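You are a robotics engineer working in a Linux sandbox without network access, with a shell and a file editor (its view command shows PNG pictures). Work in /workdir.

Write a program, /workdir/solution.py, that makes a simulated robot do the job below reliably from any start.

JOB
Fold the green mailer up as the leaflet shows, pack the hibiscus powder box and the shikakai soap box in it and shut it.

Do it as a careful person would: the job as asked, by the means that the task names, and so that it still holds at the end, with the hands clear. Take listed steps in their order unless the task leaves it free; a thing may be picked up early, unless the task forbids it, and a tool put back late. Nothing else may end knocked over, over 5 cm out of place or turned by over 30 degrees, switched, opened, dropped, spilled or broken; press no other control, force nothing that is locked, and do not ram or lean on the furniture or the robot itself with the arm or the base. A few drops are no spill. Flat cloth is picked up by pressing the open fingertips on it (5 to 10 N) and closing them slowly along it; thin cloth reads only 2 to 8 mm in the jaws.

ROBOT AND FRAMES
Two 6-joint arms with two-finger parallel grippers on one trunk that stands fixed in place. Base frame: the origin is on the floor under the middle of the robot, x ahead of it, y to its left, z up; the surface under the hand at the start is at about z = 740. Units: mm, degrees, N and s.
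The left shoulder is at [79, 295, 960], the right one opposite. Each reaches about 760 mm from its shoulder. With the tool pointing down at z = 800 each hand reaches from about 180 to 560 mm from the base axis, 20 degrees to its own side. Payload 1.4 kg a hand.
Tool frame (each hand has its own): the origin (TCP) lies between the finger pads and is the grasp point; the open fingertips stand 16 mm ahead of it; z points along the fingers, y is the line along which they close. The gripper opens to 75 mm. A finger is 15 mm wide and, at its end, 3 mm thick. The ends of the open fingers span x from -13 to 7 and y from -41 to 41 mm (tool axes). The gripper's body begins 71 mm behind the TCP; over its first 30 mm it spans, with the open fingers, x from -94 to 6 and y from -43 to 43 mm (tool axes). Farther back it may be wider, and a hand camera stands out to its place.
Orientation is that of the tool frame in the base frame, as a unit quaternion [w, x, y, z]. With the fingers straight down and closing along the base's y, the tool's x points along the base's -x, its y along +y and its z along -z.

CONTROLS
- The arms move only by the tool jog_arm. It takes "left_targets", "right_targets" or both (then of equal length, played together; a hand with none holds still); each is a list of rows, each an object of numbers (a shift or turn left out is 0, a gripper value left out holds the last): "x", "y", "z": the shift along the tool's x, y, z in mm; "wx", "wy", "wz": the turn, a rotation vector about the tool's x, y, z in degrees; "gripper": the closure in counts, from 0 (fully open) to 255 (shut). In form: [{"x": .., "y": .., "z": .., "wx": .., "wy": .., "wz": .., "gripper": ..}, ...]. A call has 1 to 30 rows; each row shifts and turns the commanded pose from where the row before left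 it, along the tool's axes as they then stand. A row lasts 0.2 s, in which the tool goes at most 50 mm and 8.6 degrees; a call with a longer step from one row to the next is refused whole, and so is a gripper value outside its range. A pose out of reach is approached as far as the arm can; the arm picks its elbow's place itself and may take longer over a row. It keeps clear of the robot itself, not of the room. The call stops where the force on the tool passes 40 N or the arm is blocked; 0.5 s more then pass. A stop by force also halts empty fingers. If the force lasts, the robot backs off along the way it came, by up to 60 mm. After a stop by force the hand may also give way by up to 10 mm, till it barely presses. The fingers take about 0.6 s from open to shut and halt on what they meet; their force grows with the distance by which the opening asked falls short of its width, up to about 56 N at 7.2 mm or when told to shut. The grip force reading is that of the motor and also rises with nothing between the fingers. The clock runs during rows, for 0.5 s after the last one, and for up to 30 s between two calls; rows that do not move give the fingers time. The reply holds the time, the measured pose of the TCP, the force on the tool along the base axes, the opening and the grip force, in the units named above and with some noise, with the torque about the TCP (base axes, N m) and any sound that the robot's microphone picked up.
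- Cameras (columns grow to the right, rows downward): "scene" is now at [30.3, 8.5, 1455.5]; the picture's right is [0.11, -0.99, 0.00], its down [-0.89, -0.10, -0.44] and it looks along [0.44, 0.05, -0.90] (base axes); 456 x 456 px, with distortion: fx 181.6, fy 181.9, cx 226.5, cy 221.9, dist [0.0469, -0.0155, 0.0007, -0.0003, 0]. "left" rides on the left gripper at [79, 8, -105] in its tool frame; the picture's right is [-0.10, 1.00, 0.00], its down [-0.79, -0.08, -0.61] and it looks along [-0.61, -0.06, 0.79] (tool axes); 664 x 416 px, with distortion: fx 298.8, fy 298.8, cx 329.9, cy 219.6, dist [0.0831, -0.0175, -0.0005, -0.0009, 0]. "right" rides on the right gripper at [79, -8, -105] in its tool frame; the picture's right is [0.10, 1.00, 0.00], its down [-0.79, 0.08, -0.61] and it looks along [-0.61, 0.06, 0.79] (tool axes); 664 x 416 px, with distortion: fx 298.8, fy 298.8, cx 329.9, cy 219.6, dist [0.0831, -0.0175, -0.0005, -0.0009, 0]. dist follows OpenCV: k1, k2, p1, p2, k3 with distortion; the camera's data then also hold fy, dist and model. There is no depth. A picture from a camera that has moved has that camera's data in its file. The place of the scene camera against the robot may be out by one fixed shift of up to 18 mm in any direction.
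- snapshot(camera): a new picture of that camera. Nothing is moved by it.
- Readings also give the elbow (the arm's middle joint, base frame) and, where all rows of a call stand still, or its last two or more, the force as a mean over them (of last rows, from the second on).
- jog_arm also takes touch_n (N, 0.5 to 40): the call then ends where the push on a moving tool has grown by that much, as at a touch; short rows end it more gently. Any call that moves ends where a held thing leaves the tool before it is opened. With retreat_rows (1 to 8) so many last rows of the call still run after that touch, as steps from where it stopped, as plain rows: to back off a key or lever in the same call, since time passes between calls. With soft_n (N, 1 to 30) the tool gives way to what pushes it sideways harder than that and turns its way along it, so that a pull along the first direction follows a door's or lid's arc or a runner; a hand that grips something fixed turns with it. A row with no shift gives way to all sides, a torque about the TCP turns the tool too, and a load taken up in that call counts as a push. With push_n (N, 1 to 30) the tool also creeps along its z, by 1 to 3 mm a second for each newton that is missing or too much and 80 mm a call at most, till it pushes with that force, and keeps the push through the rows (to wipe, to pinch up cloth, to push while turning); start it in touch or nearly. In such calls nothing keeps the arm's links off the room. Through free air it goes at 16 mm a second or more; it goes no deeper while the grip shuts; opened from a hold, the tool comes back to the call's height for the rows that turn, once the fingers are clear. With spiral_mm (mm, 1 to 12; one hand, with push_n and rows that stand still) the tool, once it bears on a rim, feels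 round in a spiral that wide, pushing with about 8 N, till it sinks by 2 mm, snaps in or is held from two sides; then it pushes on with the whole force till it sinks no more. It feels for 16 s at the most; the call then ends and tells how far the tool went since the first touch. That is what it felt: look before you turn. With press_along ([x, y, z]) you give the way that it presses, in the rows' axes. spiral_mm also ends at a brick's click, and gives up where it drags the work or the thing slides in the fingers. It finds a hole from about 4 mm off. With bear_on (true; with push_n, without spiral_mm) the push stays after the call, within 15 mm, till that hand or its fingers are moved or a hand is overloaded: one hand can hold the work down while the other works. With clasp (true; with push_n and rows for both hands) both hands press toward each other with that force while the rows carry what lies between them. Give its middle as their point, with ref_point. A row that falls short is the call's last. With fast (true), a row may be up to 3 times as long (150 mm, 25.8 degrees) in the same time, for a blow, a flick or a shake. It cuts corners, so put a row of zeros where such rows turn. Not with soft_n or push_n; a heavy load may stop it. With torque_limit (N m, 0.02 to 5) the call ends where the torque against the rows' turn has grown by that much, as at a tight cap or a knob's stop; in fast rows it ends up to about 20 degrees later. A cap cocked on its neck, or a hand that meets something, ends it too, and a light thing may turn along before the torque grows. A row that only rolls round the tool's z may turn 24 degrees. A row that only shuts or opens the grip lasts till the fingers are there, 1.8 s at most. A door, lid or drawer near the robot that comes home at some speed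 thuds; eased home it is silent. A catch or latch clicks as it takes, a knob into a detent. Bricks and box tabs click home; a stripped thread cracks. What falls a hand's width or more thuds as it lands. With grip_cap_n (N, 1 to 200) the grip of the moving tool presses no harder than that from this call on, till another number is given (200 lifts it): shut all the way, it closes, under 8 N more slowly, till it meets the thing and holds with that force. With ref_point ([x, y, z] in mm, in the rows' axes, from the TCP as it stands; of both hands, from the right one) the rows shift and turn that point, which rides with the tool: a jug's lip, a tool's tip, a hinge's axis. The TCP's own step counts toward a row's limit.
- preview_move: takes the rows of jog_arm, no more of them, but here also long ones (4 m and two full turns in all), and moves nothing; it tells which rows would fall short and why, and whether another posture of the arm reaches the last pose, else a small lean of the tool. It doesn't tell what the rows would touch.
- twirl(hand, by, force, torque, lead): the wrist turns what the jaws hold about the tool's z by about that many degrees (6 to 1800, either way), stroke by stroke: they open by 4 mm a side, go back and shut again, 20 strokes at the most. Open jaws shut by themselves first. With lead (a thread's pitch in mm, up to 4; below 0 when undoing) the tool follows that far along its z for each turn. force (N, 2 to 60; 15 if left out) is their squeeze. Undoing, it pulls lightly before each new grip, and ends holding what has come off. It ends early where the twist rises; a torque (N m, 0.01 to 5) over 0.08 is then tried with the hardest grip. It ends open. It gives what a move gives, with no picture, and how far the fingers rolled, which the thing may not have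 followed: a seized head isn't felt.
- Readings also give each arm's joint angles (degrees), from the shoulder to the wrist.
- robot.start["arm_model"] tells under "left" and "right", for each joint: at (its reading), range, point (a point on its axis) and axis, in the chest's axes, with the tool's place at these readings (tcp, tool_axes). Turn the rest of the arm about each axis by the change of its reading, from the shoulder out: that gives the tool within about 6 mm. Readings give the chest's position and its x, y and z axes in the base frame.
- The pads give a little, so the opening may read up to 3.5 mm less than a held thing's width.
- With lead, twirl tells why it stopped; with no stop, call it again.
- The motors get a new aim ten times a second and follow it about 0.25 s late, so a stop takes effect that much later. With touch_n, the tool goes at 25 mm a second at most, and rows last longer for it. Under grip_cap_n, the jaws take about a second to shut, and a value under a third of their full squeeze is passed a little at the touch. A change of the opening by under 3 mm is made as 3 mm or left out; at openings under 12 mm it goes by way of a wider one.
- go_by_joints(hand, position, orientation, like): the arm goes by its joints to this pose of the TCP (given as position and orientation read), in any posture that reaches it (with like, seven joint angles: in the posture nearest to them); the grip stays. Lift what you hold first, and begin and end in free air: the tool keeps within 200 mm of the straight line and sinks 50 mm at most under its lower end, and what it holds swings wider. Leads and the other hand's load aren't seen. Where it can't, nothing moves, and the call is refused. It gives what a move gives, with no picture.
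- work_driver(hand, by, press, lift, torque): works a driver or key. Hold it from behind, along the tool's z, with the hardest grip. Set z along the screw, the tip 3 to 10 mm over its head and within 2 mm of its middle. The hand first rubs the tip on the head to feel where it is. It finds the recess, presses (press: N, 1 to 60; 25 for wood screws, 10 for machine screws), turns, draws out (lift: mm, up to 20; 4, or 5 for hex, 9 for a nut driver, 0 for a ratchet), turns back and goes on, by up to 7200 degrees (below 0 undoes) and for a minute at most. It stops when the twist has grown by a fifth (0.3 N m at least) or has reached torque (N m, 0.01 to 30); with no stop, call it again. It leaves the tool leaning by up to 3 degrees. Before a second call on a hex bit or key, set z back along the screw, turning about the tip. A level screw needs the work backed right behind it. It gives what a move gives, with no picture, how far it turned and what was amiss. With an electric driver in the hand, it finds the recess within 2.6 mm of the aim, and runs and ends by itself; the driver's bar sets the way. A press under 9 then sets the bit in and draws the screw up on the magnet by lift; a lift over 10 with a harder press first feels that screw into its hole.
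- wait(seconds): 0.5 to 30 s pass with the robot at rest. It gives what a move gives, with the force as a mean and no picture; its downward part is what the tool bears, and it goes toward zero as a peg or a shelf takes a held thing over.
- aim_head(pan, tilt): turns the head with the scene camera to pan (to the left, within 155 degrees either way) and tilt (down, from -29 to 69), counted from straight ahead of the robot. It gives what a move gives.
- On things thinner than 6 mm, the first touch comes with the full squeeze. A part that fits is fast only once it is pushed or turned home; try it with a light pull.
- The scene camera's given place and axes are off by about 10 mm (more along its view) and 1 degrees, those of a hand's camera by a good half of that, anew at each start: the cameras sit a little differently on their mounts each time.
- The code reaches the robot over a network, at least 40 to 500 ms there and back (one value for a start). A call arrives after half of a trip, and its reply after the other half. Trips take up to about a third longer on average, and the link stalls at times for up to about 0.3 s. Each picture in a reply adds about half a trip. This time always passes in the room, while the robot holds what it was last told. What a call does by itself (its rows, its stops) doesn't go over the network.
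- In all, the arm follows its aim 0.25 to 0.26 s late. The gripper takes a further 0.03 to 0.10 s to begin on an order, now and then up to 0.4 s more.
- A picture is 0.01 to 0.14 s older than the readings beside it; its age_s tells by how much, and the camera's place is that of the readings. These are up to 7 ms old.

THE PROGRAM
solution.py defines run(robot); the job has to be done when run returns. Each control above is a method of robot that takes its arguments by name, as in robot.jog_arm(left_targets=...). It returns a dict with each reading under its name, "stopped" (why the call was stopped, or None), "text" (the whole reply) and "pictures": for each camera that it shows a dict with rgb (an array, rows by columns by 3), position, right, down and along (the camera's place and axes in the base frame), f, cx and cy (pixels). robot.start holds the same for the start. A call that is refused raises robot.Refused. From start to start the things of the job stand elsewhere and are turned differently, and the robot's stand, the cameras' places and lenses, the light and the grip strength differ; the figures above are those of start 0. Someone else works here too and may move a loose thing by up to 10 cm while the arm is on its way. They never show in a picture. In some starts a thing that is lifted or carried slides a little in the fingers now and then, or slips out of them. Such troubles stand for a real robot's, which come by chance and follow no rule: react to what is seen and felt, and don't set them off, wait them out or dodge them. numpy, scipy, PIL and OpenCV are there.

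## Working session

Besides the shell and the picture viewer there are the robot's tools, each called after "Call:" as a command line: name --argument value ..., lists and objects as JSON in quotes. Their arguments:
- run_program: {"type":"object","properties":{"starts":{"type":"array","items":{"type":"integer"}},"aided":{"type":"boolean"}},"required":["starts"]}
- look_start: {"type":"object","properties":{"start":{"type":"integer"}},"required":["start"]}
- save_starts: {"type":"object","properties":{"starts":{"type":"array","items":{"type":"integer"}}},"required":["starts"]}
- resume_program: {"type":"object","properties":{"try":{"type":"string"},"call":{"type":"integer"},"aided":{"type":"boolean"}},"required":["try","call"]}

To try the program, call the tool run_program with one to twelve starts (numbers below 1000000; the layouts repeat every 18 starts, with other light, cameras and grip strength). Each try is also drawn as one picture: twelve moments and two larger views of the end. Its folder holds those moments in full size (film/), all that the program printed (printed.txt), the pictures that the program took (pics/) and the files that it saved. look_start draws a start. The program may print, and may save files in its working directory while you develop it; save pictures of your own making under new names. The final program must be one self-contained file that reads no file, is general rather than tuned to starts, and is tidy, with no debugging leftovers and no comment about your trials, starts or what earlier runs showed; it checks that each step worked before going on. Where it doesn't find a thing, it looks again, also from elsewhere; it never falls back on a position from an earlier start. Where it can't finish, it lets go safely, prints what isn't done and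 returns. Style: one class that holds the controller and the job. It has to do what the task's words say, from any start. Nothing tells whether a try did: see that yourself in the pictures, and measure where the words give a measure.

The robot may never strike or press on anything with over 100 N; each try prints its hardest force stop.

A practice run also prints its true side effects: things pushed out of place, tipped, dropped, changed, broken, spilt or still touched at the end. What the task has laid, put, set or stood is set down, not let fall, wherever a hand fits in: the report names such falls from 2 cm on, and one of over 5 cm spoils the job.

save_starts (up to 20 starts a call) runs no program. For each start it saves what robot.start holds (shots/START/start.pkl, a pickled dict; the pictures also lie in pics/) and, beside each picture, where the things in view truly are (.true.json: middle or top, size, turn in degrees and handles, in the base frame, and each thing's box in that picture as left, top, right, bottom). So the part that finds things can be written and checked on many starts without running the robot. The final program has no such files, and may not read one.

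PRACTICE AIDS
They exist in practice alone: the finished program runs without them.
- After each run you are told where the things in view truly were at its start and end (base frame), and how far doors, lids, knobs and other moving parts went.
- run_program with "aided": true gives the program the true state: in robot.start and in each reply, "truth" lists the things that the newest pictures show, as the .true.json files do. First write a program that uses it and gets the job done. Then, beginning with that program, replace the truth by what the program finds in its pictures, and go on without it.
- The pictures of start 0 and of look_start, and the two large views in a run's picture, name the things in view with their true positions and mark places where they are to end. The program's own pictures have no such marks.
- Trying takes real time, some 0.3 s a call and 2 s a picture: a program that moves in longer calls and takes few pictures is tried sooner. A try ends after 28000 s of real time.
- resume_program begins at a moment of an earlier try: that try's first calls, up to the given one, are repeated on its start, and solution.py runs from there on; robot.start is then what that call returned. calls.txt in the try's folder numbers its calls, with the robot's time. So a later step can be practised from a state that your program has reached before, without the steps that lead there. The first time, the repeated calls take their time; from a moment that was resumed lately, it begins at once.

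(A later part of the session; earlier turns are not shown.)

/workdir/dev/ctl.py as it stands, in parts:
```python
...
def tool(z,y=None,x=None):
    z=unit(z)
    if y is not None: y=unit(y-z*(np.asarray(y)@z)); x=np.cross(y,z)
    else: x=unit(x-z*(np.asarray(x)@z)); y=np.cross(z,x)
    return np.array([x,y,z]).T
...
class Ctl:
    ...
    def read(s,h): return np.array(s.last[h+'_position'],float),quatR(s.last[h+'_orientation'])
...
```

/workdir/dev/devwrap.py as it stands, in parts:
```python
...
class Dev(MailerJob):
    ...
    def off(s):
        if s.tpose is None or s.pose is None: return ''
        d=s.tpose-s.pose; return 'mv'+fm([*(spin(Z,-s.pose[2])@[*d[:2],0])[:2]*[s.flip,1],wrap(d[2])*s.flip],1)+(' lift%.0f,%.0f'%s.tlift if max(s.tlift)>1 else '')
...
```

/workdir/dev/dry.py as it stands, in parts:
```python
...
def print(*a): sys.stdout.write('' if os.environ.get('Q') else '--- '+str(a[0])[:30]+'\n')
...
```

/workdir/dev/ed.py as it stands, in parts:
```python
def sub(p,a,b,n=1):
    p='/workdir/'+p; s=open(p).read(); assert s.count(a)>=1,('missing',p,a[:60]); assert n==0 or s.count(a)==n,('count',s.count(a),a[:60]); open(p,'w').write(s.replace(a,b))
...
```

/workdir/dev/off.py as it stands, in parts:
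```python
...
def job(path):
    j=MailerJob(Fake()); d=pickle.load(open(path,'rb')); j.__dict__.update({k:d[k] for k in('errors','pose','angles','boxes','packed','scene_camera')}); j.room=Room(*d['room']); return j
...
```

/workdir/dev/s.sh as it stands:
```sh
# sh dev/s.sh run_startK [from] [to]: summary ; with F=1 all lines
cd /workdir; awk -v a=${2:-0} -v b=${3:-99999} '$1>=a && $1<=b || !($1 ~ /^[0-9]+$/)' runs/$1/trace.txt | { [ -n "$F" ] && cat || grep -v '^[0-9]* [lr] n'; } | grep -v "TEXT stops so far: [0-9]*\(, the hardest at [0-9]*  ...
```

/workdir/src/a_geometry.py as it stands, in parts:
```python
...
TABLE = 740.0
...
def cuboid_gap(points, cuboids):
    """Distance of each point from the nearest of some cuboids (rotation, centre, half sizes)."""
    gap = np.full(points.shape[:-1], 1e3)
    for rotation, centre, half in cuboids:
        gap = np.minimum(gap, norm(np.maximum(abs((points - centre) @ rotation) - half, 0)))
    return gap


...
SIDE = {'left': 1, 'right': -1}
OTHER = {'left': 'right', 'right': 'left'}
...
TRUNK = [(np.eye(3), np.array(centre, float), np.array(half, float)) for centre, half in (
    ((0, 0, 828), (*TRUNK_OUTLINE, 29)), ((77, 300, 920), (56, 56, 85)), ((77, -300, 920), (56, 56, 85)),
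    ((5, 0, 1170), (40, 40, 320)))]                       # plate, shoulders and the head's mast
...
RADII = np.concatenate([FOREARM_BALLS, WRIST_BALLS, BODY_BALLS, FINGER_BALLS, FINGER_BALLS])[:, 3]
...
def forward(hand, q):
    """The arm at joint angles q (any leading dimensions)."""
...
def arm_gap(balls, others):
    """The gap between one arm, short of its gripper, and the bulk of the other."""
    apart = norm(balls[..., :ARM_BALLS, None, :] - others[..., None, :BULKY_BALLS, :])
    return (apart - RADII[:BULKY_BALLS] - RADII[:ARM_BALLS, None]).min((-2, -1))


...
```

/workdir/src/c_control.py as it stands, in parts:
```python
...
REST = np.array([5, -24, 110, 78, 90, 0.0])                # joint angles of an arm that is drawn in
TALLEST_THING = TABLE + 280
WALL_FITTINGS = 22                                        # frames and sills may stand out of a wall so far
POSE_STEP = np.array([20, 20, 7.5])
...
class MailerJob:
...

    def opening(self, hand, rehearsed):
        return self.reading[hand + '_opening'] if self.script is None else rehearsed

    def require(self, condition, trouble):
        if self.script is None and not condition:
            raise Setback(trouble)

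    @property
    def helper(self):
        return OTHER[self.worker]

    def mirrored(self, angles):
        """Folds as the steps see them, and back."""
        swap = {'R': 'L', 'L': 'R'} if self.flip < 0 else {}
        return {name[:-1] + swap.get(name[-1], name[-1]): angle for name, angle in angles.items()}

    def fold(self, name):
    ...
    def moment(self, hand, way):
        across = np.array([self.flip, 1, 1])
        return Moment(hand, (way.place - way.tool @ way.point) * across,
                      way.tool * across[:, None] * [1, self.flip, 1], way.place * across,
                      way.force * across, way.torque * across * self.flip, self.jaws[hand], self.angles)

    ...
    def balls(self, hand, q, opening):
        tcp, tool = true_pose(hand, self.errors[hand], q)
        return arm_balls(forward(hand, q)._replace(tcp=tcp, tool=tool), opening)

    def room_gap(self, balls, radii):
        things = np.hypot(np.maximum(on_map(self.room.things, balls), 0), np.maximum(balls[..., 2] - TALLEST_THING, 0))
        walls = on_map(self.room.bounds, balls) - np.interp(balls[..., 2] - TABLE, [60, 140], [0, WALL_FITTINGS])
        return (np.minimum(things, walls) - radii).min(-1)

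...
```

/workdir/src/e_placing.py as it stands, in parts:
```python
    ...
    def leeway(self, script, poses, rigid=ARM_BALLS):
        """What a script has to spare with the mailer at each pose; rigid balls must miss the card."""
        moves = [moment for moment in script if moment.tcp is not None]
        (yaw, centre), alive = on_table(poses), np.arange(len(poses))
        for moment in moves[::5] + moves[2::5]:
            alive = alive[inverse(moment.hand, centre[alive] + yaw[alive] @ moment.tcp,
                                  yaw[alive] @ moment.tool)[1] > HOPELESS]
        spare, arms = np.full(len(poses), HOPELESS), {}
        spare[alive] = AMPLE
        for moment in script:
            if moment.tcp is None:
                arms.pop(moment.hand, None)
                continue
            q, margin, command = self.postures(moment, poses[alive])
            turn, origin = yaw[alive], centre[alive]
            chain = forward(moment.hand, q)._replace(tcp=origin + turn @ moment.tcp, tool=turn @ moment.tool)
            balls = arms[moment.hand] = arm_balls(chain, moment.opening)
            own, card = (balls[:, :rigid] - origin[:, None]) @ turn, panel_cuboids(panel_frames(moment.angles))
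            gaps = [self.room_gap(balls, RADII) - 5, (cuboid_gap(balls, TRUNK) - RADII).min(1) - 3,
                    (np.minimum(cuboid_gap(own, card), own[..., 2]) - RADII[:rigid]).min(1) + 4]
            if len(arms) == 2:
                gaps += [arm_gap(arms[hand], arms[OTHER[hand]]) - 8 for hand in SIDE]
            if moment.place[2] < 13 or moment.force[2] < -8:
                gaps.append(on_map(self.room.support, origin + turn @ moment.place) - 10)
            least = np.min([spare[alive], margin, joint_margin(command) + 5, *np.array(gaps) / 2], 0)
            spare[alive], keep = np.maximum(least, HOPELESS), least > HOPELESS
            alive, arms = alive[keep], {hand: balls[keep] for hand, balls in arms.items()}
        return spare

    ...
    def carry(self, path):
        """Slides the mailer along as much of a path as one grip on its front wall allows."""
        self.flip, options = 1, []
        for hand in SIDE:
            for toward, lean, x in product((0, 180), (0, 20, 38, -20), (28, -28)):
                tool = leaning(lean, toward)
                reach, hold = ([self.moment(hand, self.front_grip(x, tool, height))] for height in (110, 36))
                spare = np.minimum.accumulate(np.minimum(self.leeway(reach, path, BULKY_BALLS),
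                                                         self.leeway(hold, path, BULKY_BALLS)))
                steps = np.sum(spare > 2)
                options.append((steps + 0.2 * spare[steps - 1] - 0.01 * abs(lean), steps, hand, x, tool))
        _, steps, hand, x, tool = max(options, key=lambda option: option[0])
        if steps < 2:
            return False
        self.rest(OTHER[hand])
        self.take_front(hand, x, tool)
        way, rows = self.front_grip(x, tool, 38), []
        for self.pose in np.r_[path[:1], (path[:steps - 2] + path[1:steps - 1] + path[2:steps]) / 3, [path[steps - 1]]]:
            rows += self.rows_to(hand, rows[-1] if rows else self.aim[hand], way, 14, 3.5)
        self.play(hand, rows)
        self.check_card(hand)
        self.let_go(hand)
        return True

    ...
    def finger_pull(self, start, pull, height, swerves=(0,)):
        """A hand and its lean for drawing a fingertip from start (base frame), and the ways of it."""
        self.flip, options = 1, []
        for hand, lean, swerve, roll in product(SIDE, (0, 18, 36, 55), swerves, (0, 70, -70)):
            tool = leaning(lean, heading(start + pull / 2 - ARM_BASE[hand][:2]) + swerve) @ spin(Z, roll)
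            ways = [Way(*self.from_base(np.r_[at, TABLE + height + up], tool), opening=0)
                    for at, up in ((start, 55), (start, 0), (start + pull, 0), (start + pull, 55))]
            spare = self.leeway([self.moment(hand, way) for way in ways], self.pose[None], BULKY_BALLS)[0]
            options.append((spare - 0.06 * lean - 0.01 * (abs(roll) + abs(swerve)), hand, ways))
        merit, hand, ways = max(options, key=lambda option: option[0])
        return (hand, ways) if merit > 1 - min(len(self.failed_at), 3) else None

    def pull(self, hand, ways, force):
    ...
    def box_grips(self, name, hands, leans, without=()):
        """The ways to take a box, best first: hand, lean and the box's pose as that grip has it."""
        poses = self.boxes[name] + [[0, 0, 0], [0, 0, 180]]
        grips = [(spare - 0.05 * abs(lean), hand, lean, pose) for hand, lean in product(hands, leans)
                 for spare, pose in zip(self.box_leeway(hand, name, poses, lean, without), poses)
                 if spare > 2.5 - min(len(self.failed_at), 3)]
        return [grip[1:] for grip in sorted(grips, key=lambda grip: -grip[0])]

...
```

```bash
cd /workdir && cat > /tmp/z4.py <<'E'
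exec(open('/workdir/dev/off.py').read())
for q in (REST, REST+[25,0,0,0,0,0], REST+[40,0,0,0,0,0], REST+[-25,0,0,0,0,0], REST+[0,-20,0,0,0,0], REST+[0,-20,-10,0,0,0]):
    c=forward('right',q); print(q, c.tcp, c.tool[:,2], c.pivots[2], c.pivots[3])
import glob
for f in sorted(glob.glob('/workdir/runs/09[4-6]_*/state_4*.pkl')):
    if int(f.split('_')[-1][:-4])>60: continue
    j=job(f)
    out=[]
    for h in SIDE:
        qs=np.array([REST+[d,0,0,0,0,0] for d in (-20,0,15,30,45,60)]+[REST+[0,-20,-10,0,0,0]])
        b=j.balls(h,qs,0)
        out.append((h[0],j.room_gap(b,RADII).round(),(cuboid_gap(b,TRUNK)-RADII).min(1).round()))
    print(f.split('/')[3],*out)
E
python3 /tmp/z4.py
```

```text
[  5. -24. 110.  78.  90.   0.] [ 236.1 -284.6 1035. ] [ 0.3  0.  -1. ] [ -27.  -307.6 1201.2] [ 212.3 -286.7 1278.1]
[ 30. -24. 110.  78.  90.   0.] [ 213.1 -211.6 1035. ] [ 0.2  0.1 -1. ] [ -15.7 -343.7 1201.2] [ 192.4 -223.6 1278.1]
[ 45. -24. 110.  78.  90.   0.] [ 185. -175. 1035.] [ 0.2  0.2 -1. ] [  -1.8 -361.8 1201.2] [ 168.1 -191.9 1278.1]
[-20. -24. 110.  78.  90.   0.] [ 226.1 -360.5 1035. ] [ 0.3 -0.1 -1. ] [ -22.1 -270.1 1201.2] [ 203.6 -352.3 1278.1]
[  5. -44. 110.  78.  90.   0.] [ 201.1 -287.7 1084.1] [ 0.6  0.1 -0.8] [-102.8 -314.2 1149.9] [  95.9 -296.9 1304.4]
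[  5. -44. 100.  78.  90.   0.] [ 207.9 -287.1 1138.1] [ 0.7  0.1 -0.7] [-102.8 -314.2 1149.9] [  66.1 -299.5 1336.7]
096_start101 ('l', array([-23.,  46.,  26.,   6.,  -9., -24., -27.]), array([ 91.,  91.,  86.,  78.,  81.,  76., 127.])) ('r', array([ 67.,  65.,  46.,  28.,  16.,   4., -27.]), array([ 89.,  93.,  82.,  74.,  78.,  80., 126.]))
096_start113 ('l', array([-64.,   3.,  26.,   6.,  -9., -24., -27.]), array([ 93.,  94.,  87.,  78.,  80.,  81., 127.])) ('r', array([ 71.,  71.,  65.,  49.,  40.,  32., -27.]), array([ 92.,  94.,  86.,  79.,  83.,  75., 130.]))
096_start115 ('l', array([-29.,  43.,  26.,   6.,  -9., -24., -27.]), array([ 90.,  90.,  90.,  90.,  90.,  69., 132.])) ('r', array([ 71.,  71.,  63.,  46.,  37.,  29., -27.]), array([ 93.,  93.,  93.,  91.,  92.,  77., 131.]))
096_start30 ('l', array([-28.,  40.,  26.,   6.,  -9., -24., -27.]), array([ 93.,  96.,  84.,  77.,  80.,  79., 130.])) ('r', array([ 71.,  71.,  71.,  56.,  48.,  40., -27.]), array([ 87.,  92.,  82.,  74.,  77.,  78., 128.]))
096_start33 ('l', array([-26.,  46.,  26.,   6.,  -9., -24., -27.]), array([ 92.,  95.,  91.,  81.,  82.,  82., 129.])) ('r', array([ 71.,  71.,  68.,  53.,  45.,  38., -27.]), array([ 92.,  92.,  90.,  84.,  90.,  70., 129.]))
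096_start34 ('l', array([-30.,  43.,  26.,   6.,  -9., -24., -27.]), array([ 87.,  91.,  81.,  73.,  76.,  78., 126.])) ('r', array([ 71.,  71.,  61.,  44.,  34.,  24., -27.]), array([ 82.,  89.,  79.,  71.,  76.,  74., 128.]))
096_start35 ('l', array([  1.,  46.,  26.,   6.,  -9., -24., -27.]), array([ 98.,  97.,  91.,  83.,  86.,  82., 133.])) ('r', array([ 71.,  71.,  65.,  49.,  40.,  32., -27.]), array([ 91.,  91.,  90.,  83.,  88.,  71., 130.]))
096_start54 ('l', array([  6.,  46.,  26.,   6.,  -9., -24., -27.]), array([ 97.,  97.,  89.,  80.,  80.,  86., 128.])) ('r', array([ 71.,  71.,  67.,  51.,  42.,  35., -27.]), array([ 91.,  91.,  90.,  82.,  87.,  70., 129.]))
096_start56 ('l', array([ 11.,  46.,  26.,   6.,  -9., -24., -27.]), array([ 95.,  95.,  95.,  88.,  89.,  83., 130.])) ('r', array([ 71.,  71.,  64.,  48.,  38.,  29., -27.]), array([ 92.,  92.,  92.,  89.,  92.,  69., 131.]))
096_start75 ('l', array([-22.,  46.,  26.,   6.,  -9., -24., -27.]), array([ 87.,  91.,  80.,  74.,  79.,  74., 130.])) ('r', array([ 71.,  71.,  70.,  56.,  47.,  40., -27.]), array([ 77.,  84.,  76.,  66.,  68.,  82., 125.]))
096_start98 ('l', array([-26.,  46.,  26.,   6.,  -9., -24., -27.]), array([ 95.,  94.,  94.,  91.,  94.,  76., 132.])) ('r', array([ 71.,  71.,  71.,  56.,  47.,  40., -27.]), array([ 93.,  93.,  93.,  88.,  91.,  77., 131.]))
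```

```bash
cd /workdir && cat src/d_looking.py
```

```text
    # -------------------------------------------------------------------------------- looking

    def view(self, camera):
        picture = self.robot.snapshot(camera=camera)['pictures'][camera]
        arms = [self.balls(hand, self.joints(hand), self.reading[hand + '_opening']) for hand in SIDE]
        if camera == 'scene':
            given = nearest_rotation(np.transpose([picture[key] for key in ('right', 'down', 'along')]))
            axes, place = self.scene_camera or (given, np.array(picture['position'], float))
        else:
            axes, place = camera_pose(camera, self.errors[camera], self.joints(camera))
        view = make_view(picture, axes, place, arms, self.wood.get(camera, USUAL_WOOD))
        self.wood[camera] = view.wood
        return view

    def viewpoints(self, hand, points, heights, opening, screens=None):
        """Free postures from which the hand's camera sees the points; screens are panels that may hide them.

        Gives the postures, the cameras' axes and places, and the share of the points in sight.
        """
        count, middle = 4000, points.mean(0)
        leans = self.random.uniform([-40, -45, 0], [40, 10, 0], (count, 3))
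        tools = from_vector(leans) @ spin(Z, self.random.uniform(-120, 120, count)) @ DOWN
        tcps = self.random.uniform([-260, -260, heights[0]], [160, 260, heights[1]], (count, 3))
        q, margin = readings_for(hand, self.errors[hand], tcps + np.r_[middle[:2], TABLE], tools)
        q = q[margin > 10]
        axes, places = camera_pose(hand, self.errors[hand], q)
        local = (points - places[:, None]) @ axes
        right, down = np.moveaxis(local[..., :2] / np.maximum(local[..., 2:], 1), -1, 0)
        free = (down < -0.2) | (abs(right) > 0.1 + opening / 250 + 0.8 * (down + 0.2))
        free &= (abs(right) < 0.95) & (down > -0.64) & (down < 0.55) & (local[..., 2] > 130)
        if screens:
            free &= np.transpose([first_panel(point, places - point, screens) < 0 for point in points])
        share = np.mean(free, 1)**(3 if screens else 1)
        best = np.argsort(-share)[:250]
        best = best[self.clearance(hand, q[best], opening) > 28]
        self.require(len(best) > 0, 'there is no place to look from')
        return q[best], axes[best], places[best], share[best]

    def close_view(self, hand, points, earlier=(), heights=(90, 300), screens=None):
        """A picture of the points from near by, from another side than the earlier views.

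        The lid is not looked at edge on, as its cut edge has the colour of the table. Once it is
        down it is looked at from behind, for only then does its free edge stand out against the table.
        """
        q, _, places, share = self.viewpoints(hand, points, heights, 0, screens)
        sight = places - points.mean(0)
        merit = share / np.sqrt(norm(sight)) * np.minimum(1, unit(sight)[:, 2] / 0.7)
        rotation, origin = placed_frames(self.pose, self.angles)['lid']
        merit *= np.minimum(1, 0.6 + 2 * abs(unit(places - rotation @ (190 * Y) - origin) @ rotation[:, 2]))
        if self.angles['lid'] > TUCKED:
            merit *= np.exp(8 * np.minimum(unit(sight) @ spin(Z, self.pose[2])[:, 1], 0.4))
        for view in earlier:
            merit *= np.minimum(1, 0.3 + norm(unit(sight) - unit(view.place - points.mean(0))))
        merit *= 1 - 0.001 * abs(q - self.joints(hand)).max(1)
        self.travel(hand, q[np.argmax(merit)], 0)
        return self.view(hand)

    def card_points(self):
        return placed(card_samples(self.angles), self.pose)

    def roughly(self, scene, reach=120, turn=40):
        """The mailer's fit as the scene camera shows it."""
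        starts = self.pose, search_pose([scene], self.pose, self.angles, reach, turn)
        return max((fit_mailer([scene], [(0.1, 0.01)], start, self.angles, {}, (3, 2, 2)) for start in starts),
                   key=lambda fit: fit.share)

    def mailer_moved(self):
        scene = self.view('scene')
        stayed = fit_mailer([scene], [(0.1, 0.01)], self.pose, self.angles, {}, (2, 2))
        if stayed.share > 0.6:
            return False
        found = self.roughly(scene)
        return pose_gap(found.pose, self.pose) > 15 and found.share > stayed.share + 0.15

    @staticmethod
    def loose_folds(angles):
        """The folds that are not shut in by a standing side."""
        return [name for name in FOLDS if name[:-1] not in ('top', 'inner', 'back ear', 'front ear')
                or angles['outer' + name[-1]] < STANDING]

    def read_folds(self, views, pose):
        """Fits the mailer to the views, trying each fold that is being worked on through its whole range."""
        doubts = [(1, 0.2)] * len(views)

        def fitted(pose, angles, reaches):
            spreads = {name: 4 for name in self.loose_folds(angles) if angles[name] != 0}
            return fit_mailer(views, doubts, pose, angles, spreads, reaches)

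        fit = fitted(pose, self.angles, (9, 5, 3))
        angles = fit.angles
        for side in 'RL':
            if 'outer' + side in self.moving and angles['outer' + side] > 10:
                angles = scan_folds(fit.views, fit.pose, angles, ['outer' + side, 'top' + side, 'inner' + side], SIDE_SHAPES)
        for name in [name for name in self.loose_folds(angles) if name in self.moving]:
            least = -12 if 'ear' in name or 'wing' in name else 0
            angles = scan_folds(fit.views, fit.pose, angles, [name], np.arange(least, 125, 4.0)[:, None])
        return fitted(fit.pose, angles, (5, 3, 2))

    def look(self, *hands):
        """Measures the mailer's pose and folds with the cameras of free hands."""
        if self.script is not None:
            return
        hands, views = (hands or tuple(SIDE)) * 2, []
        for attempt in range(3):
            for hand in hands[:2]:
                views.append(self.close_view(hand, self.card_points(), views))
            starts = [self.pose, search_pose(views[-2:], self.pose, self.angles, 40, 16)]
            if pose_gap(*starts) < 6:
                starts.pop()
            fit = max((self.read_folds(views[-3:], start) for start in starts), key=lambda fit: fit.share)
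            if fit.share > 0.62 - 0.1 * attempt:
                self.pose, self.angles = fit.pose, fit.angles
                return
            if not self.holding:
                self.rest(*SIDE)
                self.pose = self.roughly(self.view('scene'), 160, 70).pose
        raise Setback('the mailer cannot be made out')

    def on_the_table(self, point):
        return self.room is None or on_map(self.room.support, point) > -30

    def in_mailer(self, point):
        return np.all(abs((point - on_table(self.pose)[1]) @ spin(Z, self.pose[2]))[:2] < [72, 38])

    def spot_boxes(self, scene):
        """Notes where the scene camera shows the boxes that were not yet packed."""
        for name in sorted(set(BOXES) - self.packed):
            found = find_box(scene, name, self.on_the_table)
            if found and len(self.clicked) == 2 and self.in_mailer(on_table(found[0])[1]):
                self.packed.add(name)
            elif found and found[1] < 5:
                self.boxes[name] = found[0]

    def glance(self):
        """A quick look from above at the mailer and the boxes."""
        scene = self.view('scene')
        self.pose = self.roughly(scene).pose
        self.spot_boxes(scene)

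    def locate_box(self, name):
        """Measures a box's pose with a hand's camera, searching for it if it is not where it was."""
        views, screens = [], placed_frames(self.pose, self.angles)
        for attempt, searching in enumerate((False, False, False, True, True, False, False)):
            if attempt or name not in self.boxes:
                self.rest(*SIDE)
                self.spot_boxes(self.view('scene'))
                self.require(name not in self.packed, f'the {name} already lies in the mailer')
            if searching or name not in self.boxes:
                hand, heights = list(SIDE)[attempt % 2], (200, 320)
                points = MAP_POINTS[::12, ::12][self.room.support[::12, ::12] > 0]
                points = points[norm(points - ARM_BASE[hand]) < 750]
            else:
                hand, heights = 'left' if self.boxes[name][1] > 0 else 'right', (70, 240)
                hand = OTHER[hand] if attempt in (2, 6) and abs(self.boxes[name][1]) < 250 else hand
                points = box_corners(name, self.boxes[name])
                points += 0.3 * (points - points.mean(0)) * [1, 1, 0]
            views.append(self.close_view(hand, points, views, heights, screens))
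            found = find_box(views[-1], name, self.on_the_table)
            if found and found[1] < (8 if searching or name not in self.boxes else 2.5):
                self.boxes[name] = found[0]
                if found[1] < 2.5:
                    return
        if name in self.boxes:
            self.slide_aside(6 * np.maximum(300 - norm((POSES - self.boxes[name])[..., :2]), 0))
        raise Setback(f'the {name} cannot be found')

    def survey(self):
        """Finds the blank, the boxes and the free room from above, with the arms drawn in."""
        for hand in SIDE:
            chain = forward(hand, np.linspace(self.joints(hand), REST, 16))
            self.play(hand, [(tcp, tool, FULL_OPENING) for tcp, tool in zip(chain.tcp, chain.tool)])
        for pan, tilt in ((0, 60), (-30, 55), (30, 55)):
            self.call('aim_head', pan=pan, tilt=tilt)
            scene = self.view('scene')
            self.pose = np.array([390.0, -100, 0])
            fit = self.roughly(scene, 220, 180)
            if fit.share > 0.3:
                self.pose = fit.pose
                self.spot_boxes(scene)
                self.room = map_room(scene, [], self.pose, self.boxes.values())
                return scene
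        raise Setback('the flat mailer is not in sight')

    def sight_blank(self, hand, count, taken):
        """Pictures of the flat blank and the fingertips from postures that differ much."""
        q, axes, places, share = self.viewpoints(hand, self.card_points(), (55, 130), FULL_OPENING)
        tips = CAMERA_AXES[hand].T @ (FINGER_END * [[1, 1, 1], [1, -1, 1]] - CAMERA_PLACE[hand]).T
        sight = np.swapaxes(axes @ tips, 1, 2)
        behind = places[:, None] + sight * (TABLE - places[:, None, 2:]) / np.minimum(sight[..., 2:], -1)
        card = depth_inside(panel_at((MAP_POINTS - on_table(self.pose)[1]) @ spin(Z, self.pose[2])) >= 0)
        on_card = np.mean(on_map(card, behind) > 35, 1)
        weights, chosen = np.array([2, 2, 1, 1, 1, 0.6]), []
        for i in range(count):
            apart = cdist(q * weights, np.array([REST, *taken, *chosen]) * weights).min(1)
            chosen.append(q[np.argmax(apart * np.minimum(share, 0.6)**2 * (1 + on_card * (10 if taken else i % 2 * 3)))])
        sightings, fingertips = [], []
        for posture in sorted(chosen, key=lambda posture: posture[5]):
            self.travel(hand, posture, FULL_OPENING)
            view = self.view(hand)
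            starts = (search_turn(view, self.pose), self.pose), (view, search_pose([view], self.pose, {}, 60, 12))
            fit = max((fit_mailer([seen], [(12, 3)], pose, self.angles, {}, (20, 12, 6, 4, 3, 2))
                       for seen, pose in starts), key=lambda fit: fit.share)
            fingertips += [(hand, view, *tip) for tip in find_fingertips(view, hand)]
            if fit.share > 0.6 and len(fit.edges[0].panel) > 50:
                sightings.append((hand, self.joints(hand), view, fit.edges[0]))
        self.rest(hand)
        return sightings, fingertips

    def calibrate(self):
        """Learns how arms and cameras differ from their readings, with the flat blank as the pattern."""
        sightings, fingertips = [], []
        for _ in range(4):
            scene = self.view('scene')
            before = self.roughly(scene).pose
            for hand in SIDE:
                taken = [q for seen_by, q, _, _ in sightings if seen_by == hand]
                if len(taken) < 6 or sum(tip[0] == hand for tip in fingertips) < 3:
                    more, tips = self.sight_blank(hand, max(8 - len(taken), 4), taken)
                    sightings, fingertips = sightings + more, fingertips + tips
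            scene = self.view('scene')
            after = self.roughly(scene).pose
            if pose_gap(after, before) > 6:
                self.pose, sightings = after, []
                continue
            for _ in range(2):
                pose, errors, misfits = solve_arm_errors(self.errors, self.pose, sightings, fingertips)
                sightings = [sighting for sighting, misfit in zip(sightings, misfits) if misfit < 1.5]
                if len(sightings) == len(misfits):
                    break
            if all(sum(s[0] == hand for s in sightings) >= 6 and sum(t[0] == hand for t in fingertips) >= 3
                   for hand in SIDE):
                self.pose, self.errors = pose, errors
                self.align_scene(scene, after, sightings)
                return
        raise Setback('the cameras could not be calibrated')

    def align_scene(self, scene, apparent, sightings):
        """Corrects the scene camera so that it agrees with the hands, and maps the room again."""
        for doubt in ((0.1, 0.01), (10, 0.7)):
            fit = fit_mailer([scene], [doubt], apparent, self.angles, {}, (3, 2, 2))
            turn, apparent = spin(Z, self.pose[2] - fit.pose[2]), self.pose
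            place = turn @ (fit.views[0].place - on_table(fit.pose)[1]) + on_table(self.pose)[1]
            scene = scene._replace(axes=turn @ fit.views[0].axes, place=place)
        self.scene_camera = scene.axes, scene.place
        self.spot_boxes(scene)
        views = [view._replace(**dict(zip(('axes', 'place'), camera_pose(hand, self.errors[hand], q))))
                 for hand, q, view, _ in sightings]
        self.room = map_room(scene, views, self.pose, self.boxes.values())
```

```bash
cd /workdir && cat dev/ed.py; cat > /tmp/e1.py <<'E'
exec(open('/workdir/dev/ed.py').read())
sub(C,"""TALLEST_THING = TABLE + 280
""","""RESTING_HAND = {hand: [(chain.tool, chain.tcp + chain.tool @ centre, np.array(half)) for centre, half in (
    ((-35, 0, -22), (42, 20, 38)), ((4, 0, -130), (102, 46, 70)))]
    for hand, chain in ((hand, forward(hand, REST)) for hand in SIDE)}
TALLEST_THING = TABLE + 280
""")
sub(E,"""                gaps += [arm_gap(arms[hand], arms[OTHER[hand]]) - 8 for hand in SIDE]
""","""                gaps += [arm_gap(arms[hand], arms[OTHER[hand]]) - 8 for hand in SIDE]
            else:
                gaps.append((cuboid_gap(balls, RESTING_HAND[OTHER[moment.hand]]) - RADII).min(1) - 12)
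""")
sub(C,"""    @property
    def helper(self):""","""    def whim(self):
        \"\"\"A random merit that grows with a stage's failures, so that a bad choice is not made again and again.\"\"\"
        return 2 * len(self.failed_at) * self.random.random()

    @property
    def helper(self):""")
sub(E,"""options.append((steps + 0.2 * spare[steps - 1] - 0.01 * abs(lean), steps, hand, x, tool))""",
"""merit = (steps > 1) * (steps + 0.2 * spare[steps - 1] - 0.01 * abs(lean) + self.whim())
                options.append((merit, steps, hand, x, tool))""")
sub(E,"""            options.append((spare - 0.06 * lean - 0.01 * (abs(roll) + abs(swerve)), hand, ways))
        merit, hand, ways = max(options, key=lambda option: option[0])
        return (hand, ways) if merit > 1 - min(len(self.failed_at), 3) else None
""","""            merit = spare - 0.06 * lean - 0.01 * (abs(roll) + abs(swerve))
            if merit > 1 - min(len(self.failed_at), 3):
                options.append((merit + self.whim(), hand, ways))
        return max(options, key=lambda option: option[0])[1:] if options else None
""")
sub(E,"""grips = [(spare - 0.05 * abs(lean), hand, lean, pose) for hand, lean in product(hands, leans)""",
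"""grips = [(spare - 0.05 * abs(lean) + self.whim(), hand, lean, pose) for hand, lean in product(hands, leans)""")
E
python3 /tmp/e1.py; F=1 W=170 sh dev/s.sh 096_start35 563 760 | grep -v " fly "
```

```text
def sub(p,a,b,n=1):
    p='/workdir/'+p; s=open(p).read(); assert s.count(a)>=1,('missing',p,a[:60]); assert n==0 or s.count(a)==n,('count',s.count(a),a[:60]); open(p,'w').write(s.replace(a,b))
def between(p,a,b,new):
    p='/workdir/'+p; s=open(p).read(); i=s.index(a); j=s.index(b,i+1) if b else len(s); open(p,'w').write(s[:i]+new+s[j:])
A,B,C,D,E,F=['src/'+n+'.py' for n in 'a_geometry b_vision c_control d_looking e_placing f_folding'.split()]; W='dev/devwrap.py'
563 LOOK 0.87 4s 465,-81,276 mv5.5,0.1,-0.8 f=89 b=88 oR=91 tR=82 iR=98 beR=90 feR=90 wR=0/2 [L]
563 SAVE the hibiscus powder box is not packed t1550 real1198
564 COURSE 465,-81,276 -> 440,-40,262 cost 0 togo 17
564 > carry
566 r n14 g-28,-59,110 e0,0,1 F1,-0,1 op32.0/0 mv-5.5,0.1,0.8   
568 r n2 g-28,-58,76 e-1,2,3 F0,0,2 op32.0/0 mv-5.5,0.1,0.8   
569 r n1 g-28,-58,76 e1,-0,-1 F-0,1,-0 op32.0/0 mv-5.5,0.1,0.8   
570 r n1 g-28,-58,76 e1,-1,-1 F0,0,-0 op32.0/0 mv-5.5,0.1,0.8   
571 r n1 g-28,-58,76 e1,-0,-1 F1,-2,-0 op32.0/0 mv-5.5,0.1,0.8   
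572 r n5 g-28,-57,36 e-1,1,3 F1,0,0 op32.0/0 mv-5.5,0.1,0.8   
573 r n4 g-28,-57,36 e-0,0,1 F0,-2,-0 op2.2/60 mv-5.4,1.1,-0.2   
574 r n7 g-28,-57,36 e-1,-0,1 F4,-2,-1 op2.2/60 mv-6.1,0.2,0.5   
575 r n9 g-28,-57,114 e2,-2,-7 F4,-3,-3 op30.2/0 mv-6.1,0.2,0.5   
579 LOOK 0.80 4s 445,-39,263 mv-4.0,-4.5,0.4 f=88 b=89 oR=91 tR=82 iR=98 beR=90 feR=90 wR=0/2 oL=88 tL=82 iL=98 beL=90 feL=90
579 PREP hibiscus powde 445,-39,263 1 left leeway 14 24s
579 SAVE prepared t1586 real1221
582 BOX hibi 624,244,-0 true 618,239,749,180,0
582 > pick left hibiscus powder box 624,244,-0
583 l n14 g-303,141,80 e-2,-1,2 F-0,-1,-0 op75.0/0 mv-4.0,-4.5,0.4   
585 l n2 g-297,142,36 e-3,0,5 F-0,-1,1 op75.0/0 mv-4.0,-4.5,0.4   
586 l n1 g-297,142,36 e1,-1,-1 F-1,-7,2 op75.0/0 mv-4.0,-4.5,0.4   
587 l n1 g-297,142,36 e1,0,-1 F-0,-2,-0 op75.0/0 mv-4.0,-4.5,0.4   
588 l n1 g-297,142,36 e-0,1,-0 F0,-2,0 op75.0/0 mv-4.0,-4.5,0.4   
589 l n3 g-297,142,11 e-0,1,4 F-1,-2,3 op75.0/0 mv-4.0,-4.5,0.4   
590 l n7 g-297,142,11 e-0,1,4 F0,-1,2 op51.2/15 mv-4.0,-4.5,0.4   
591 l n4 g-297,142,60 e0,-5,-12 F0,-5,-1 op51.2/15 mv-4.0,-4.5,0.4   
592 l n18 g30,-70,133 e-4,0,1 F-2,-0,0 op51.2/15 mv-4.0,-4.5,0.4   
594 l n4 g30,-4,93 e-3,-3,-1 F-3,-2,-0 op51.2/14 mv-4.0,-4.5,0.4   
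595 l n1 g30,-4,93 e1,2,3 F-2,-2,-0 op51.2/15 mv-4.0,-4.5,0.4   
596 l n1 g30,-4,93 e-0,0,-1 F2,2,0 op51.2/15 mv-4.0,-4.5,0.4   
597 l n5 g30,3,38 e1,0,2 F-0,-2,0 op51.2/15 mv-4.0,-4.5,0.4   
598 l n1 g30,3,38 e1,1,0 F-1,-1,0 op51.2/15 mv-4.0,-4.5,0.4   
599 l n8 g30,11,13 e1,5,2 F-0,-3,-0 op51.2/14 mv-3.9,2.5,0.4   
600 l n8 g30,3,68 e-2,2,-7 F4,5,-1 op59.2/0 mv-1.9,2.8,1.4   
601 l n8 g30,-70,133 e2,1,-5 F3,3,-1 op59.2/0 mv-1.9,2.8,1.4   
607 LOOK 0.83 3s 449,-40,264 mv-3.2,-1.2,0.5 f=88 b=88 [R] wR=0/2 [L]
607 SAVE the shikakai soap box is not packed t1640 real1244
608 PREP shikakai soap  449,-40,264 1 left leeway 14 1s
608 SAVE prepared t1640 real1245
611 BOX shik 526,321,-21 true 519,319,749,-20,0
611 > pick left shikakai soap box 526,321,-21
612 l n12 g-368,36,80 e-1,-3,1 F1,-0,0 op75.0/0 mv-3.2,-1.2,0.5   
614 l n2 g-364,36,36 e-3,-0,2 F0,-3,1 op75.0/0 mv-3.2,-1.2,0.5   
615 l n1 g-364,36,36 e1,0,0 F-1,-0,-0 op75.0/0 mv-3.2,-1.2,0.5   
616 l n1 g-364,36,36 e1,-0,-0 F0,-1,0 op75.0/0 mv-3.2,-1.2,0.5   
617 l n3 g-364,36,11 e1,1,4 F0,-2,5 op75.0/0 mv-3.2,-1.2,0.5   
618 l n7 g-364,36,11 e-1,4,4 F1,-0,3 op47.8/16 mv-3.2,-1.2,0.5   
619 l n4 g-364,36,60 e-0,-4,-10 F-2,3,-3 op47.8/16 mv-3.2,-1.2,0.5   
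620 l n24 g-32,-70,133 e-3,-1,-7 F-1,-2,-1 op47.8/16 mv-3.2,-1.2,0.5   
622 l n4 g-32,-4,93 e-1,-5,-1 F1,2,1 op47.8/16 mv-3.2,-1.2,0.5   
623 l n1 g-32,-4,93 e-0,1,-1 F-4,-5,-1 op47.8/16 mv-3.2,-1.2,0.5   
624 l n1 g-32,-4,93 e0,1,0 F-3,-5,-1 op47.8/16 mv-3.2,-1.2,0.5   
625 l n5 g-32,3,38 e1,1,3 F1,2,1 op47.8/16 mv-3.2,-1.2,0.5   
626 l n1 g-32,3,38 e0,2,0 F1,-0,1 op47.8/17 mv-3.2,-1.2,0.5   
627 l n1 g-32,3,38 e-1,-1,-2 F-1,-0,-1 op47.8/16 mv-3.2,-1.2,0.5   
628 l n8 g-32,11,13 e2,4,7 F1,1,-0 op47.8/16 mv-2.5,1.9,-0.5   
629 l n8 g-32,3,68 e-2,-1,-6 F-0,-1,1 op54.8/0 mv-2.5,1.9,-0.5   
630 l n8 g-32,-70,133 e0,2,-3 F-1,-2,-1 op54.8/0 mv-2.5,1.9,-0.5   
636 LOOK 0.82 3s 453,-43,263 mv-4.7,-2.1,0.2 f=89 b=89 [R] wR=0/2 oL=91 tL=82 iL=98 beL=90 feL=90
636 SAVE the right wing is not in t1694 real1265
637 PREP right wing is  453,-43,263 1 right leeway 14 1s
637 SAVE prepared t1694 real1266
638 > hold_front
639 l n16 g-42,-59,110 e-1,-1,1 F-0,0,0 op32.0/0 mv-4.7,-2.1,0.2   
641 l n2 g-42,-58,76 e-0,1,2 F-1,0,0 op32.0/0 mv-4.7,-2.1,0.2   
642 l n1 g-42,-58,76 e-1,-0,-0 F-3,-4,1 op32.0/0 mv-4.7,-2.1,0.2   
643 l n1 g-42,-58,76 e-0,-1,0 F-1,-1,0 op32.0/0 mv-4.7,-2.1,0.2   
644 l n5 g-42,-57,36 e1,0,1 F0,0,1 op32.0/0 mv-4.7,-2.1,0.2   
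645 l n4 g-42,-57,36 e0,-2,-0 F-1,-1,0 op2.0/60 mv-3.8,-1.0,0.2   
646 l n18 g-42,-57,36 e-2,-4,-3 F-0,0,18 op2.0/60 mv-3.8,-1.0,0.2   
650 LOOK 0.81 6s 452,-40,263 mv-2.0,-0.1,-0.0 f=89 b=89 [R] wR=5/2 oL=89 tL=82 iL=98 beL=90 feL=90
650 > crease_flap wingR
651 r n23 g165,54,163 e1,0,-0 F0,-1,-0 op36.0/0 mv-2.0,-0.1,-0.0   
652 r n1 g141,56,146 e1,1,1 F1,2,1 op36.0/0 mv-2.0,-0.1,-0.0   
653 r n1 g141,56,146 e1,0,-2 F-0,1,0 op36.0/0 mv-2.0,-0.1,-0.0   
654 r n1 g141,56,146 e-0,-1,-2 F1,1,-1 op36.0/0 mv-2.0,-0.1,-0.0   
655 r n1 g141,56,146 e-1,-1,-2 F0,-1,-1 op36.0/0 mv-2.0,-0.1,-0.0   
656 r n4 g114,57,127 e-2,1,6 F1,0,1 op36.0/0 mv-2.0,-0.1,-0.0   
657 r n4 g114,57,127 e-2,-0,5 F0,-1,1 op2.0/60 mv-2.0,-0.1,-0.0 wR=5  
658 r n28 g75,28,128 e2,2,5 F2,-2,0 op2.0/60 mv-2.0,-0.1,-0.0 wR=102  
660 r n15 g121,1,156 e-4,2,3 F-1,3,0 op36.0/0 mv-2.0,-0.1,-0.0 wR=58  
664 LOOK 0.82 9s 453,-42,263 mv-3.7,-1.7,0.4 f=89 b=90 [R] wR=58 oL=89 tL=82 iL=98 beL=90 feL=90
664 > squeeze_flap wingR
665 r n27 g154,45,128 e0,-0,2 F-1,-1,0 op47.5/0 mv-3.7,-1.7,0.4   
666 r n1 g125,45,128 e1,0,-4 F-0,2,-1 op47.5/0 mv-3.7,-1.7,0.4   
667 r n1 g125,45,128 e1,0,-2 F-0,0,-1 op47.5/0 mv-3.7,-1.7,0.4   
668 r n1 g125,45,128 e-1,-0,1 F-0,2,0 op47.5/0 mv-3.7,-1.7,0.4   
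669 r n1 g125,45,128 e1,1,1 F-2,-3,-1 op47.5/0 mv-3.7,-1.7,0.4   
670 r n12 g86,41,128 e-9,-4,8 F1,2,0 op53.5/0 mv-3.7,-1.7,0.4 wR=100 lid=0  
671 r n7 g60,41,128 e-8,-3,10 F2,1,1 op38.8/0 mv-3.7,-1.7,0.4 wR=131  
672 r n4 g53,44,128 e-5,-3,10 F2,-1,-0 op33.0/1 mv-3.7,-1.7,0.4 wR=140  
673 r n7 g50,49,128 e-6,-3,10 F2,-2,1 op21.2/0 mv-3.7,-1.7,0.4 wR=155  
675 r n11 g66,44,128 e-8,-6,4 F-1,-2,0 op54.5/1 mv-3.7,-1.7,0.4 wR=118 lid=-2  
676 r n16 g94,42,128 e-1,0,1 F-1,1,-0 op54.5/0 mv-3.7,-1.7,0.4 wR=93  
677 r n2 g139,42,128 e-1,1,6 F0,3,-0 op54.5/0 mv-3.7,-1.7,0.4   
678 l n13 g-42,-57,114 e-1,-4,-5 F1,2,-2 op30.0/0 mv-3.7,-1.7,0.4   
682 LOOK 0.85 3s 452,-42,263 mv-4.1,-0.0,-0.1 f=89 b=89 oR=91 tR=82 iR=98 beR=90 feR=90 wR=93 oL=88 tL=82 iL=98 beL=90 feL=90
682 SAVE the left wing is not in t1827 real1349
683 PREP left wing is n 452,-42,263 -1 left leeway 11 1s
683 SAVE prepared t1827 real1350
684 > hold_front
685 r n15 g-42,-59,110 e1,2,2 F-2,-0,0 op32.0/0 mv4.1,-0.0,0.1   
687 r n2 g-42,-58,76 e1,2,2 F1,1,1 op32.0/0 mv4.1,-0.0,0.1   
688 r n1 g-42,-58,76 e-0,0,0 F1,-0,0 op32.0/0 mv4.1,-0.0,0.1   
689 r n5 g-42,-57,36 e1,-0,-0 F-0,-0,1 op32.0/0 mv4.1,-0.0,0.1   
690 r n4 g-42,-57,36 e1,-0,-1 F-0,-1,1 op2.2/60 mv4.1,-0.0,0.1   
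691 r n16 g-42,-57,35 e-3,-1,-3 F1,-1,16 op2.2/60 mv4.1,-0.0,0.1   
695 LOOK 0.77 6s 452,-42,263 mv3.9,-0.3,-0.2 f=90 b=89 oR=87/90 tR=82 iR=98 beR=90 feR=90 wR=94 [L]
695 > crease_flap wingR
696 l n11 g165,59,162 e1,-2,0 F-1,-2,-0 op36.0/0 mv3.9,-0.3,-0.2   
697 l n1 g141,59,146 e4,-1,-4 F1,5,1 op36.0/0 mv3.9,-0.3,-0.2   
698 l n1 g141,59,146 e0,0,-0 F-0,-0,-1 op36.0/0 mv3.9,-0.3,-0.2   
699 l n4 g114,59,127 e-2,-1,-1 F-0,2,0 op36.0/0 mv3.9,-0.3,-0.2   
700 l n4 g114,59,127 e-1,-1,-1 F0,2,-0 op2.0/60 mv3.9,-0.3,-0.2 wR=0  
701 l n28 g75,28,127 e2,-1,1 F2,-2,-2 op2.0/60 mv3.9,-0.3,-0.2 lift2,2 lid=-4 wR=102  
703 l n15 g121,-1,155 e-3,3,3 F-1,1,-1 op36.0/0 mv3.9,-0.3,-0.2 wR=58  
707 LOOK 0.72 7s 451,-43,263 mv4.8,-0.0,0.1 f=90 b=89 oR=85/90 tR=82 iR=98 beR=90 feR=90 wR=93 [L] wL=58
707 > squeeze_flap wingR
708 l n15 g154,45,128 e0,-2,3 F0,-1,1 op48.0/0 mv4.8,-0.0,0.1   
709 l n1 g125,45,128 e1,-2,-6 F1,-1,-0 op48.0/0 mv4.8,-0.0,0.1   
710 l n1 g125,45,128 e1,-0,-1 F-0,-0,0 op48.0/0 mv4.8,-0.0,0.1   
711 l n1 g125,45,128 e0,2,2 F0,-0,-0 op48.0/0 mv4.8,-0.0,0.1   
712 l n1 g125,45,128 e0,0,1 F1,3,0 op48.0/0 mv4.8,-0.0,0.1   
713 l n12 g86,41,128 e-9,-4,6 F2,1,-1 op54.0/0 mv4.8,-0.0,0.1 wR=103  
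714 l n8 g60,41,128 e-0,-2,6 F4,-0,0 op50.8/59 mv2.1,3.3,2.1 wR=114  
715 l n4 g53,44,128 e5,-3,6 F5,1,1 op50.8/18 mv2.1,3.3,2.1 wR=116  
716 l n7 g50,49,128 e-3,-2,7 F1,2,-0 op35.8/1 mv2.1,3.3,2.1 wR=139  
718 l n11 g66,45,128 e-7,-5,6 F-1,-2,0 op54.0/0 mv2.1,3.3,2.1 wR=108  
719 l n17 g94,42,128 e-19,-7,6 F-5,-1,-0 op55.0/6 mv3.1,3.2,1.1 wR=94  
720 TEXT stopped in row 2 (left hand): the held thing left the tool; the commanded pose is now the measured one
720 SETBACK stopped in row 2 (left hand): the held thing left the tool; the commanded pose is now the measured one
720 l n2 g139,42,128 e-2,-1,10 F-1,0,1 op54.0/0 mv13.6,-2.1,-1.9 lift2,1 wR=75  stopped in row 2 (left hand): the held thing left the tool; the commanded pose is now the 
720 > recover
730 LOOK 0.71 5s 450,-33,265 mv3.9,0.4,-0.2 f=89 b=89 [R] wR=93 oL=89 tL=82 iL=98 beL=90 feL=90 wL=74
731 COURSE 450,-33,265 -> 480,0,285 cost 3 togo 29
731 PREP left wing is n 450,-33,265 -1 left leeway 13 3s
731 SAVE prepared t1964 real1440
732 > hold_front
733 r n15 g-42,-59,110 e-2,2,1 F-0,-1,-0 op32.0/0 mv3.9,0.4,-0.2   
735 r n2 g-42,-58,76 e-1,2,2 F-0,0,1 op32.0/0 mv3.9,0.4,-0.2   
736 r n1 g-42,-58,76 e1,1,1 F-1,-1,0 op32.0/0 mv3.9,0.4,-0.2   
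737 r n1 g-42,-58,76 e-0,-1,-1 F-0,-0,0 op32.0/0 mv3.9,0.4,-0.2   
738 r n1 g-42,-58,76 e-0,-0,-1 F-1,0,0 op32.0/0 mv3.9,0.4,-0.2   
739 r n5 g-42,-57,36 e1,-0,0 F-0,1,2 op32.0/0 mv3.9,0.4,-0.2   
740 r n4 g-42,-57,36 e1,-0,0 F0,-1,1 op2.2/60 mv3.8,-0.6,-0.2   
741 r n16 g-42,-57,36 e-2,-2,-3 F-0,-2,15 op2.2/60 mv3.8,-0.6,-0.2   
745 LOOK 0.82 8s 452,-34,265 mv4.8,-2.0,0.3 f=89 b=90 oR=91 tR=82 iR=98 beR=90 feR=90 wR=93 oL=89 tL=82 iL=98 beL=90 feL=90 wL=75
745 > squeeze_flap wingR
746 l n17 g142,42,128 e-0,-0,3 F1,0,1 op53.0/0 mv4.8,-2.0,0.3   
747 l n1 g113,42,128 e0,-2,-5 F1,1,-0 op53.0/0 mv4.8,-2.0,0.3   
748 l n1 g113,42,128 e1,1,-1 F-2,-4,-1 op53.0/0 mv4.8,-2.0,0.3   
749 l n1 g113,42,128 e-0,0,0 F0,1,-1 op53.0/0 mv4.8,-2.0,0.3   
750 l n8 g86,41,128 e-6,-1,5 F-0,-3,-0 op56.0/0 mv4.8,-2.0,0.3 wR=101  
751 l n9 g60,40,128 e-11,-4,8 F-0,0,-0 op39.2/0 mv4.8,-2.0,0.3 wR=136  
752 l n4 g53,43,128 e-7,-3,9 F1,-2,0 op33.5/0 mv4.8,-2.0,0.3 wR=145  
753 l n7 g50,49,128 e-6,-3,10 F1,-3,0 op21.8/1 mv4.8,-2.0,0.3 wR=156  
755 l n11 g66,44,128 e-8,-6,7 F0,-1,-1 op54.2/0 mv4.9,-1.0,0.3 lid=-4 wR=112  
756 l n17 g94,41,128 e-21,-8,6 F-7,-0,-2 op53.8/56 mv4.9,-1.0,0.3 lid=-2 wR=100  
758 TEXT stopped in row 12 (left hand): the held thing left the tool; the commanded pose is now the measured one
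758 SETBACK stopped in row 12 (left hand): the held thing left the tool; the commanded pose is now the measured one
758 r n12 g-42,-57,114 e3,-5,-4 F1,1,-1 op30.2/0 mv74.4,-9.7,8.3 lid=-1 wR=109  stopped in row 12 (left hand): the held thing left the tool; the commanded pose is now the
758 > recover
```

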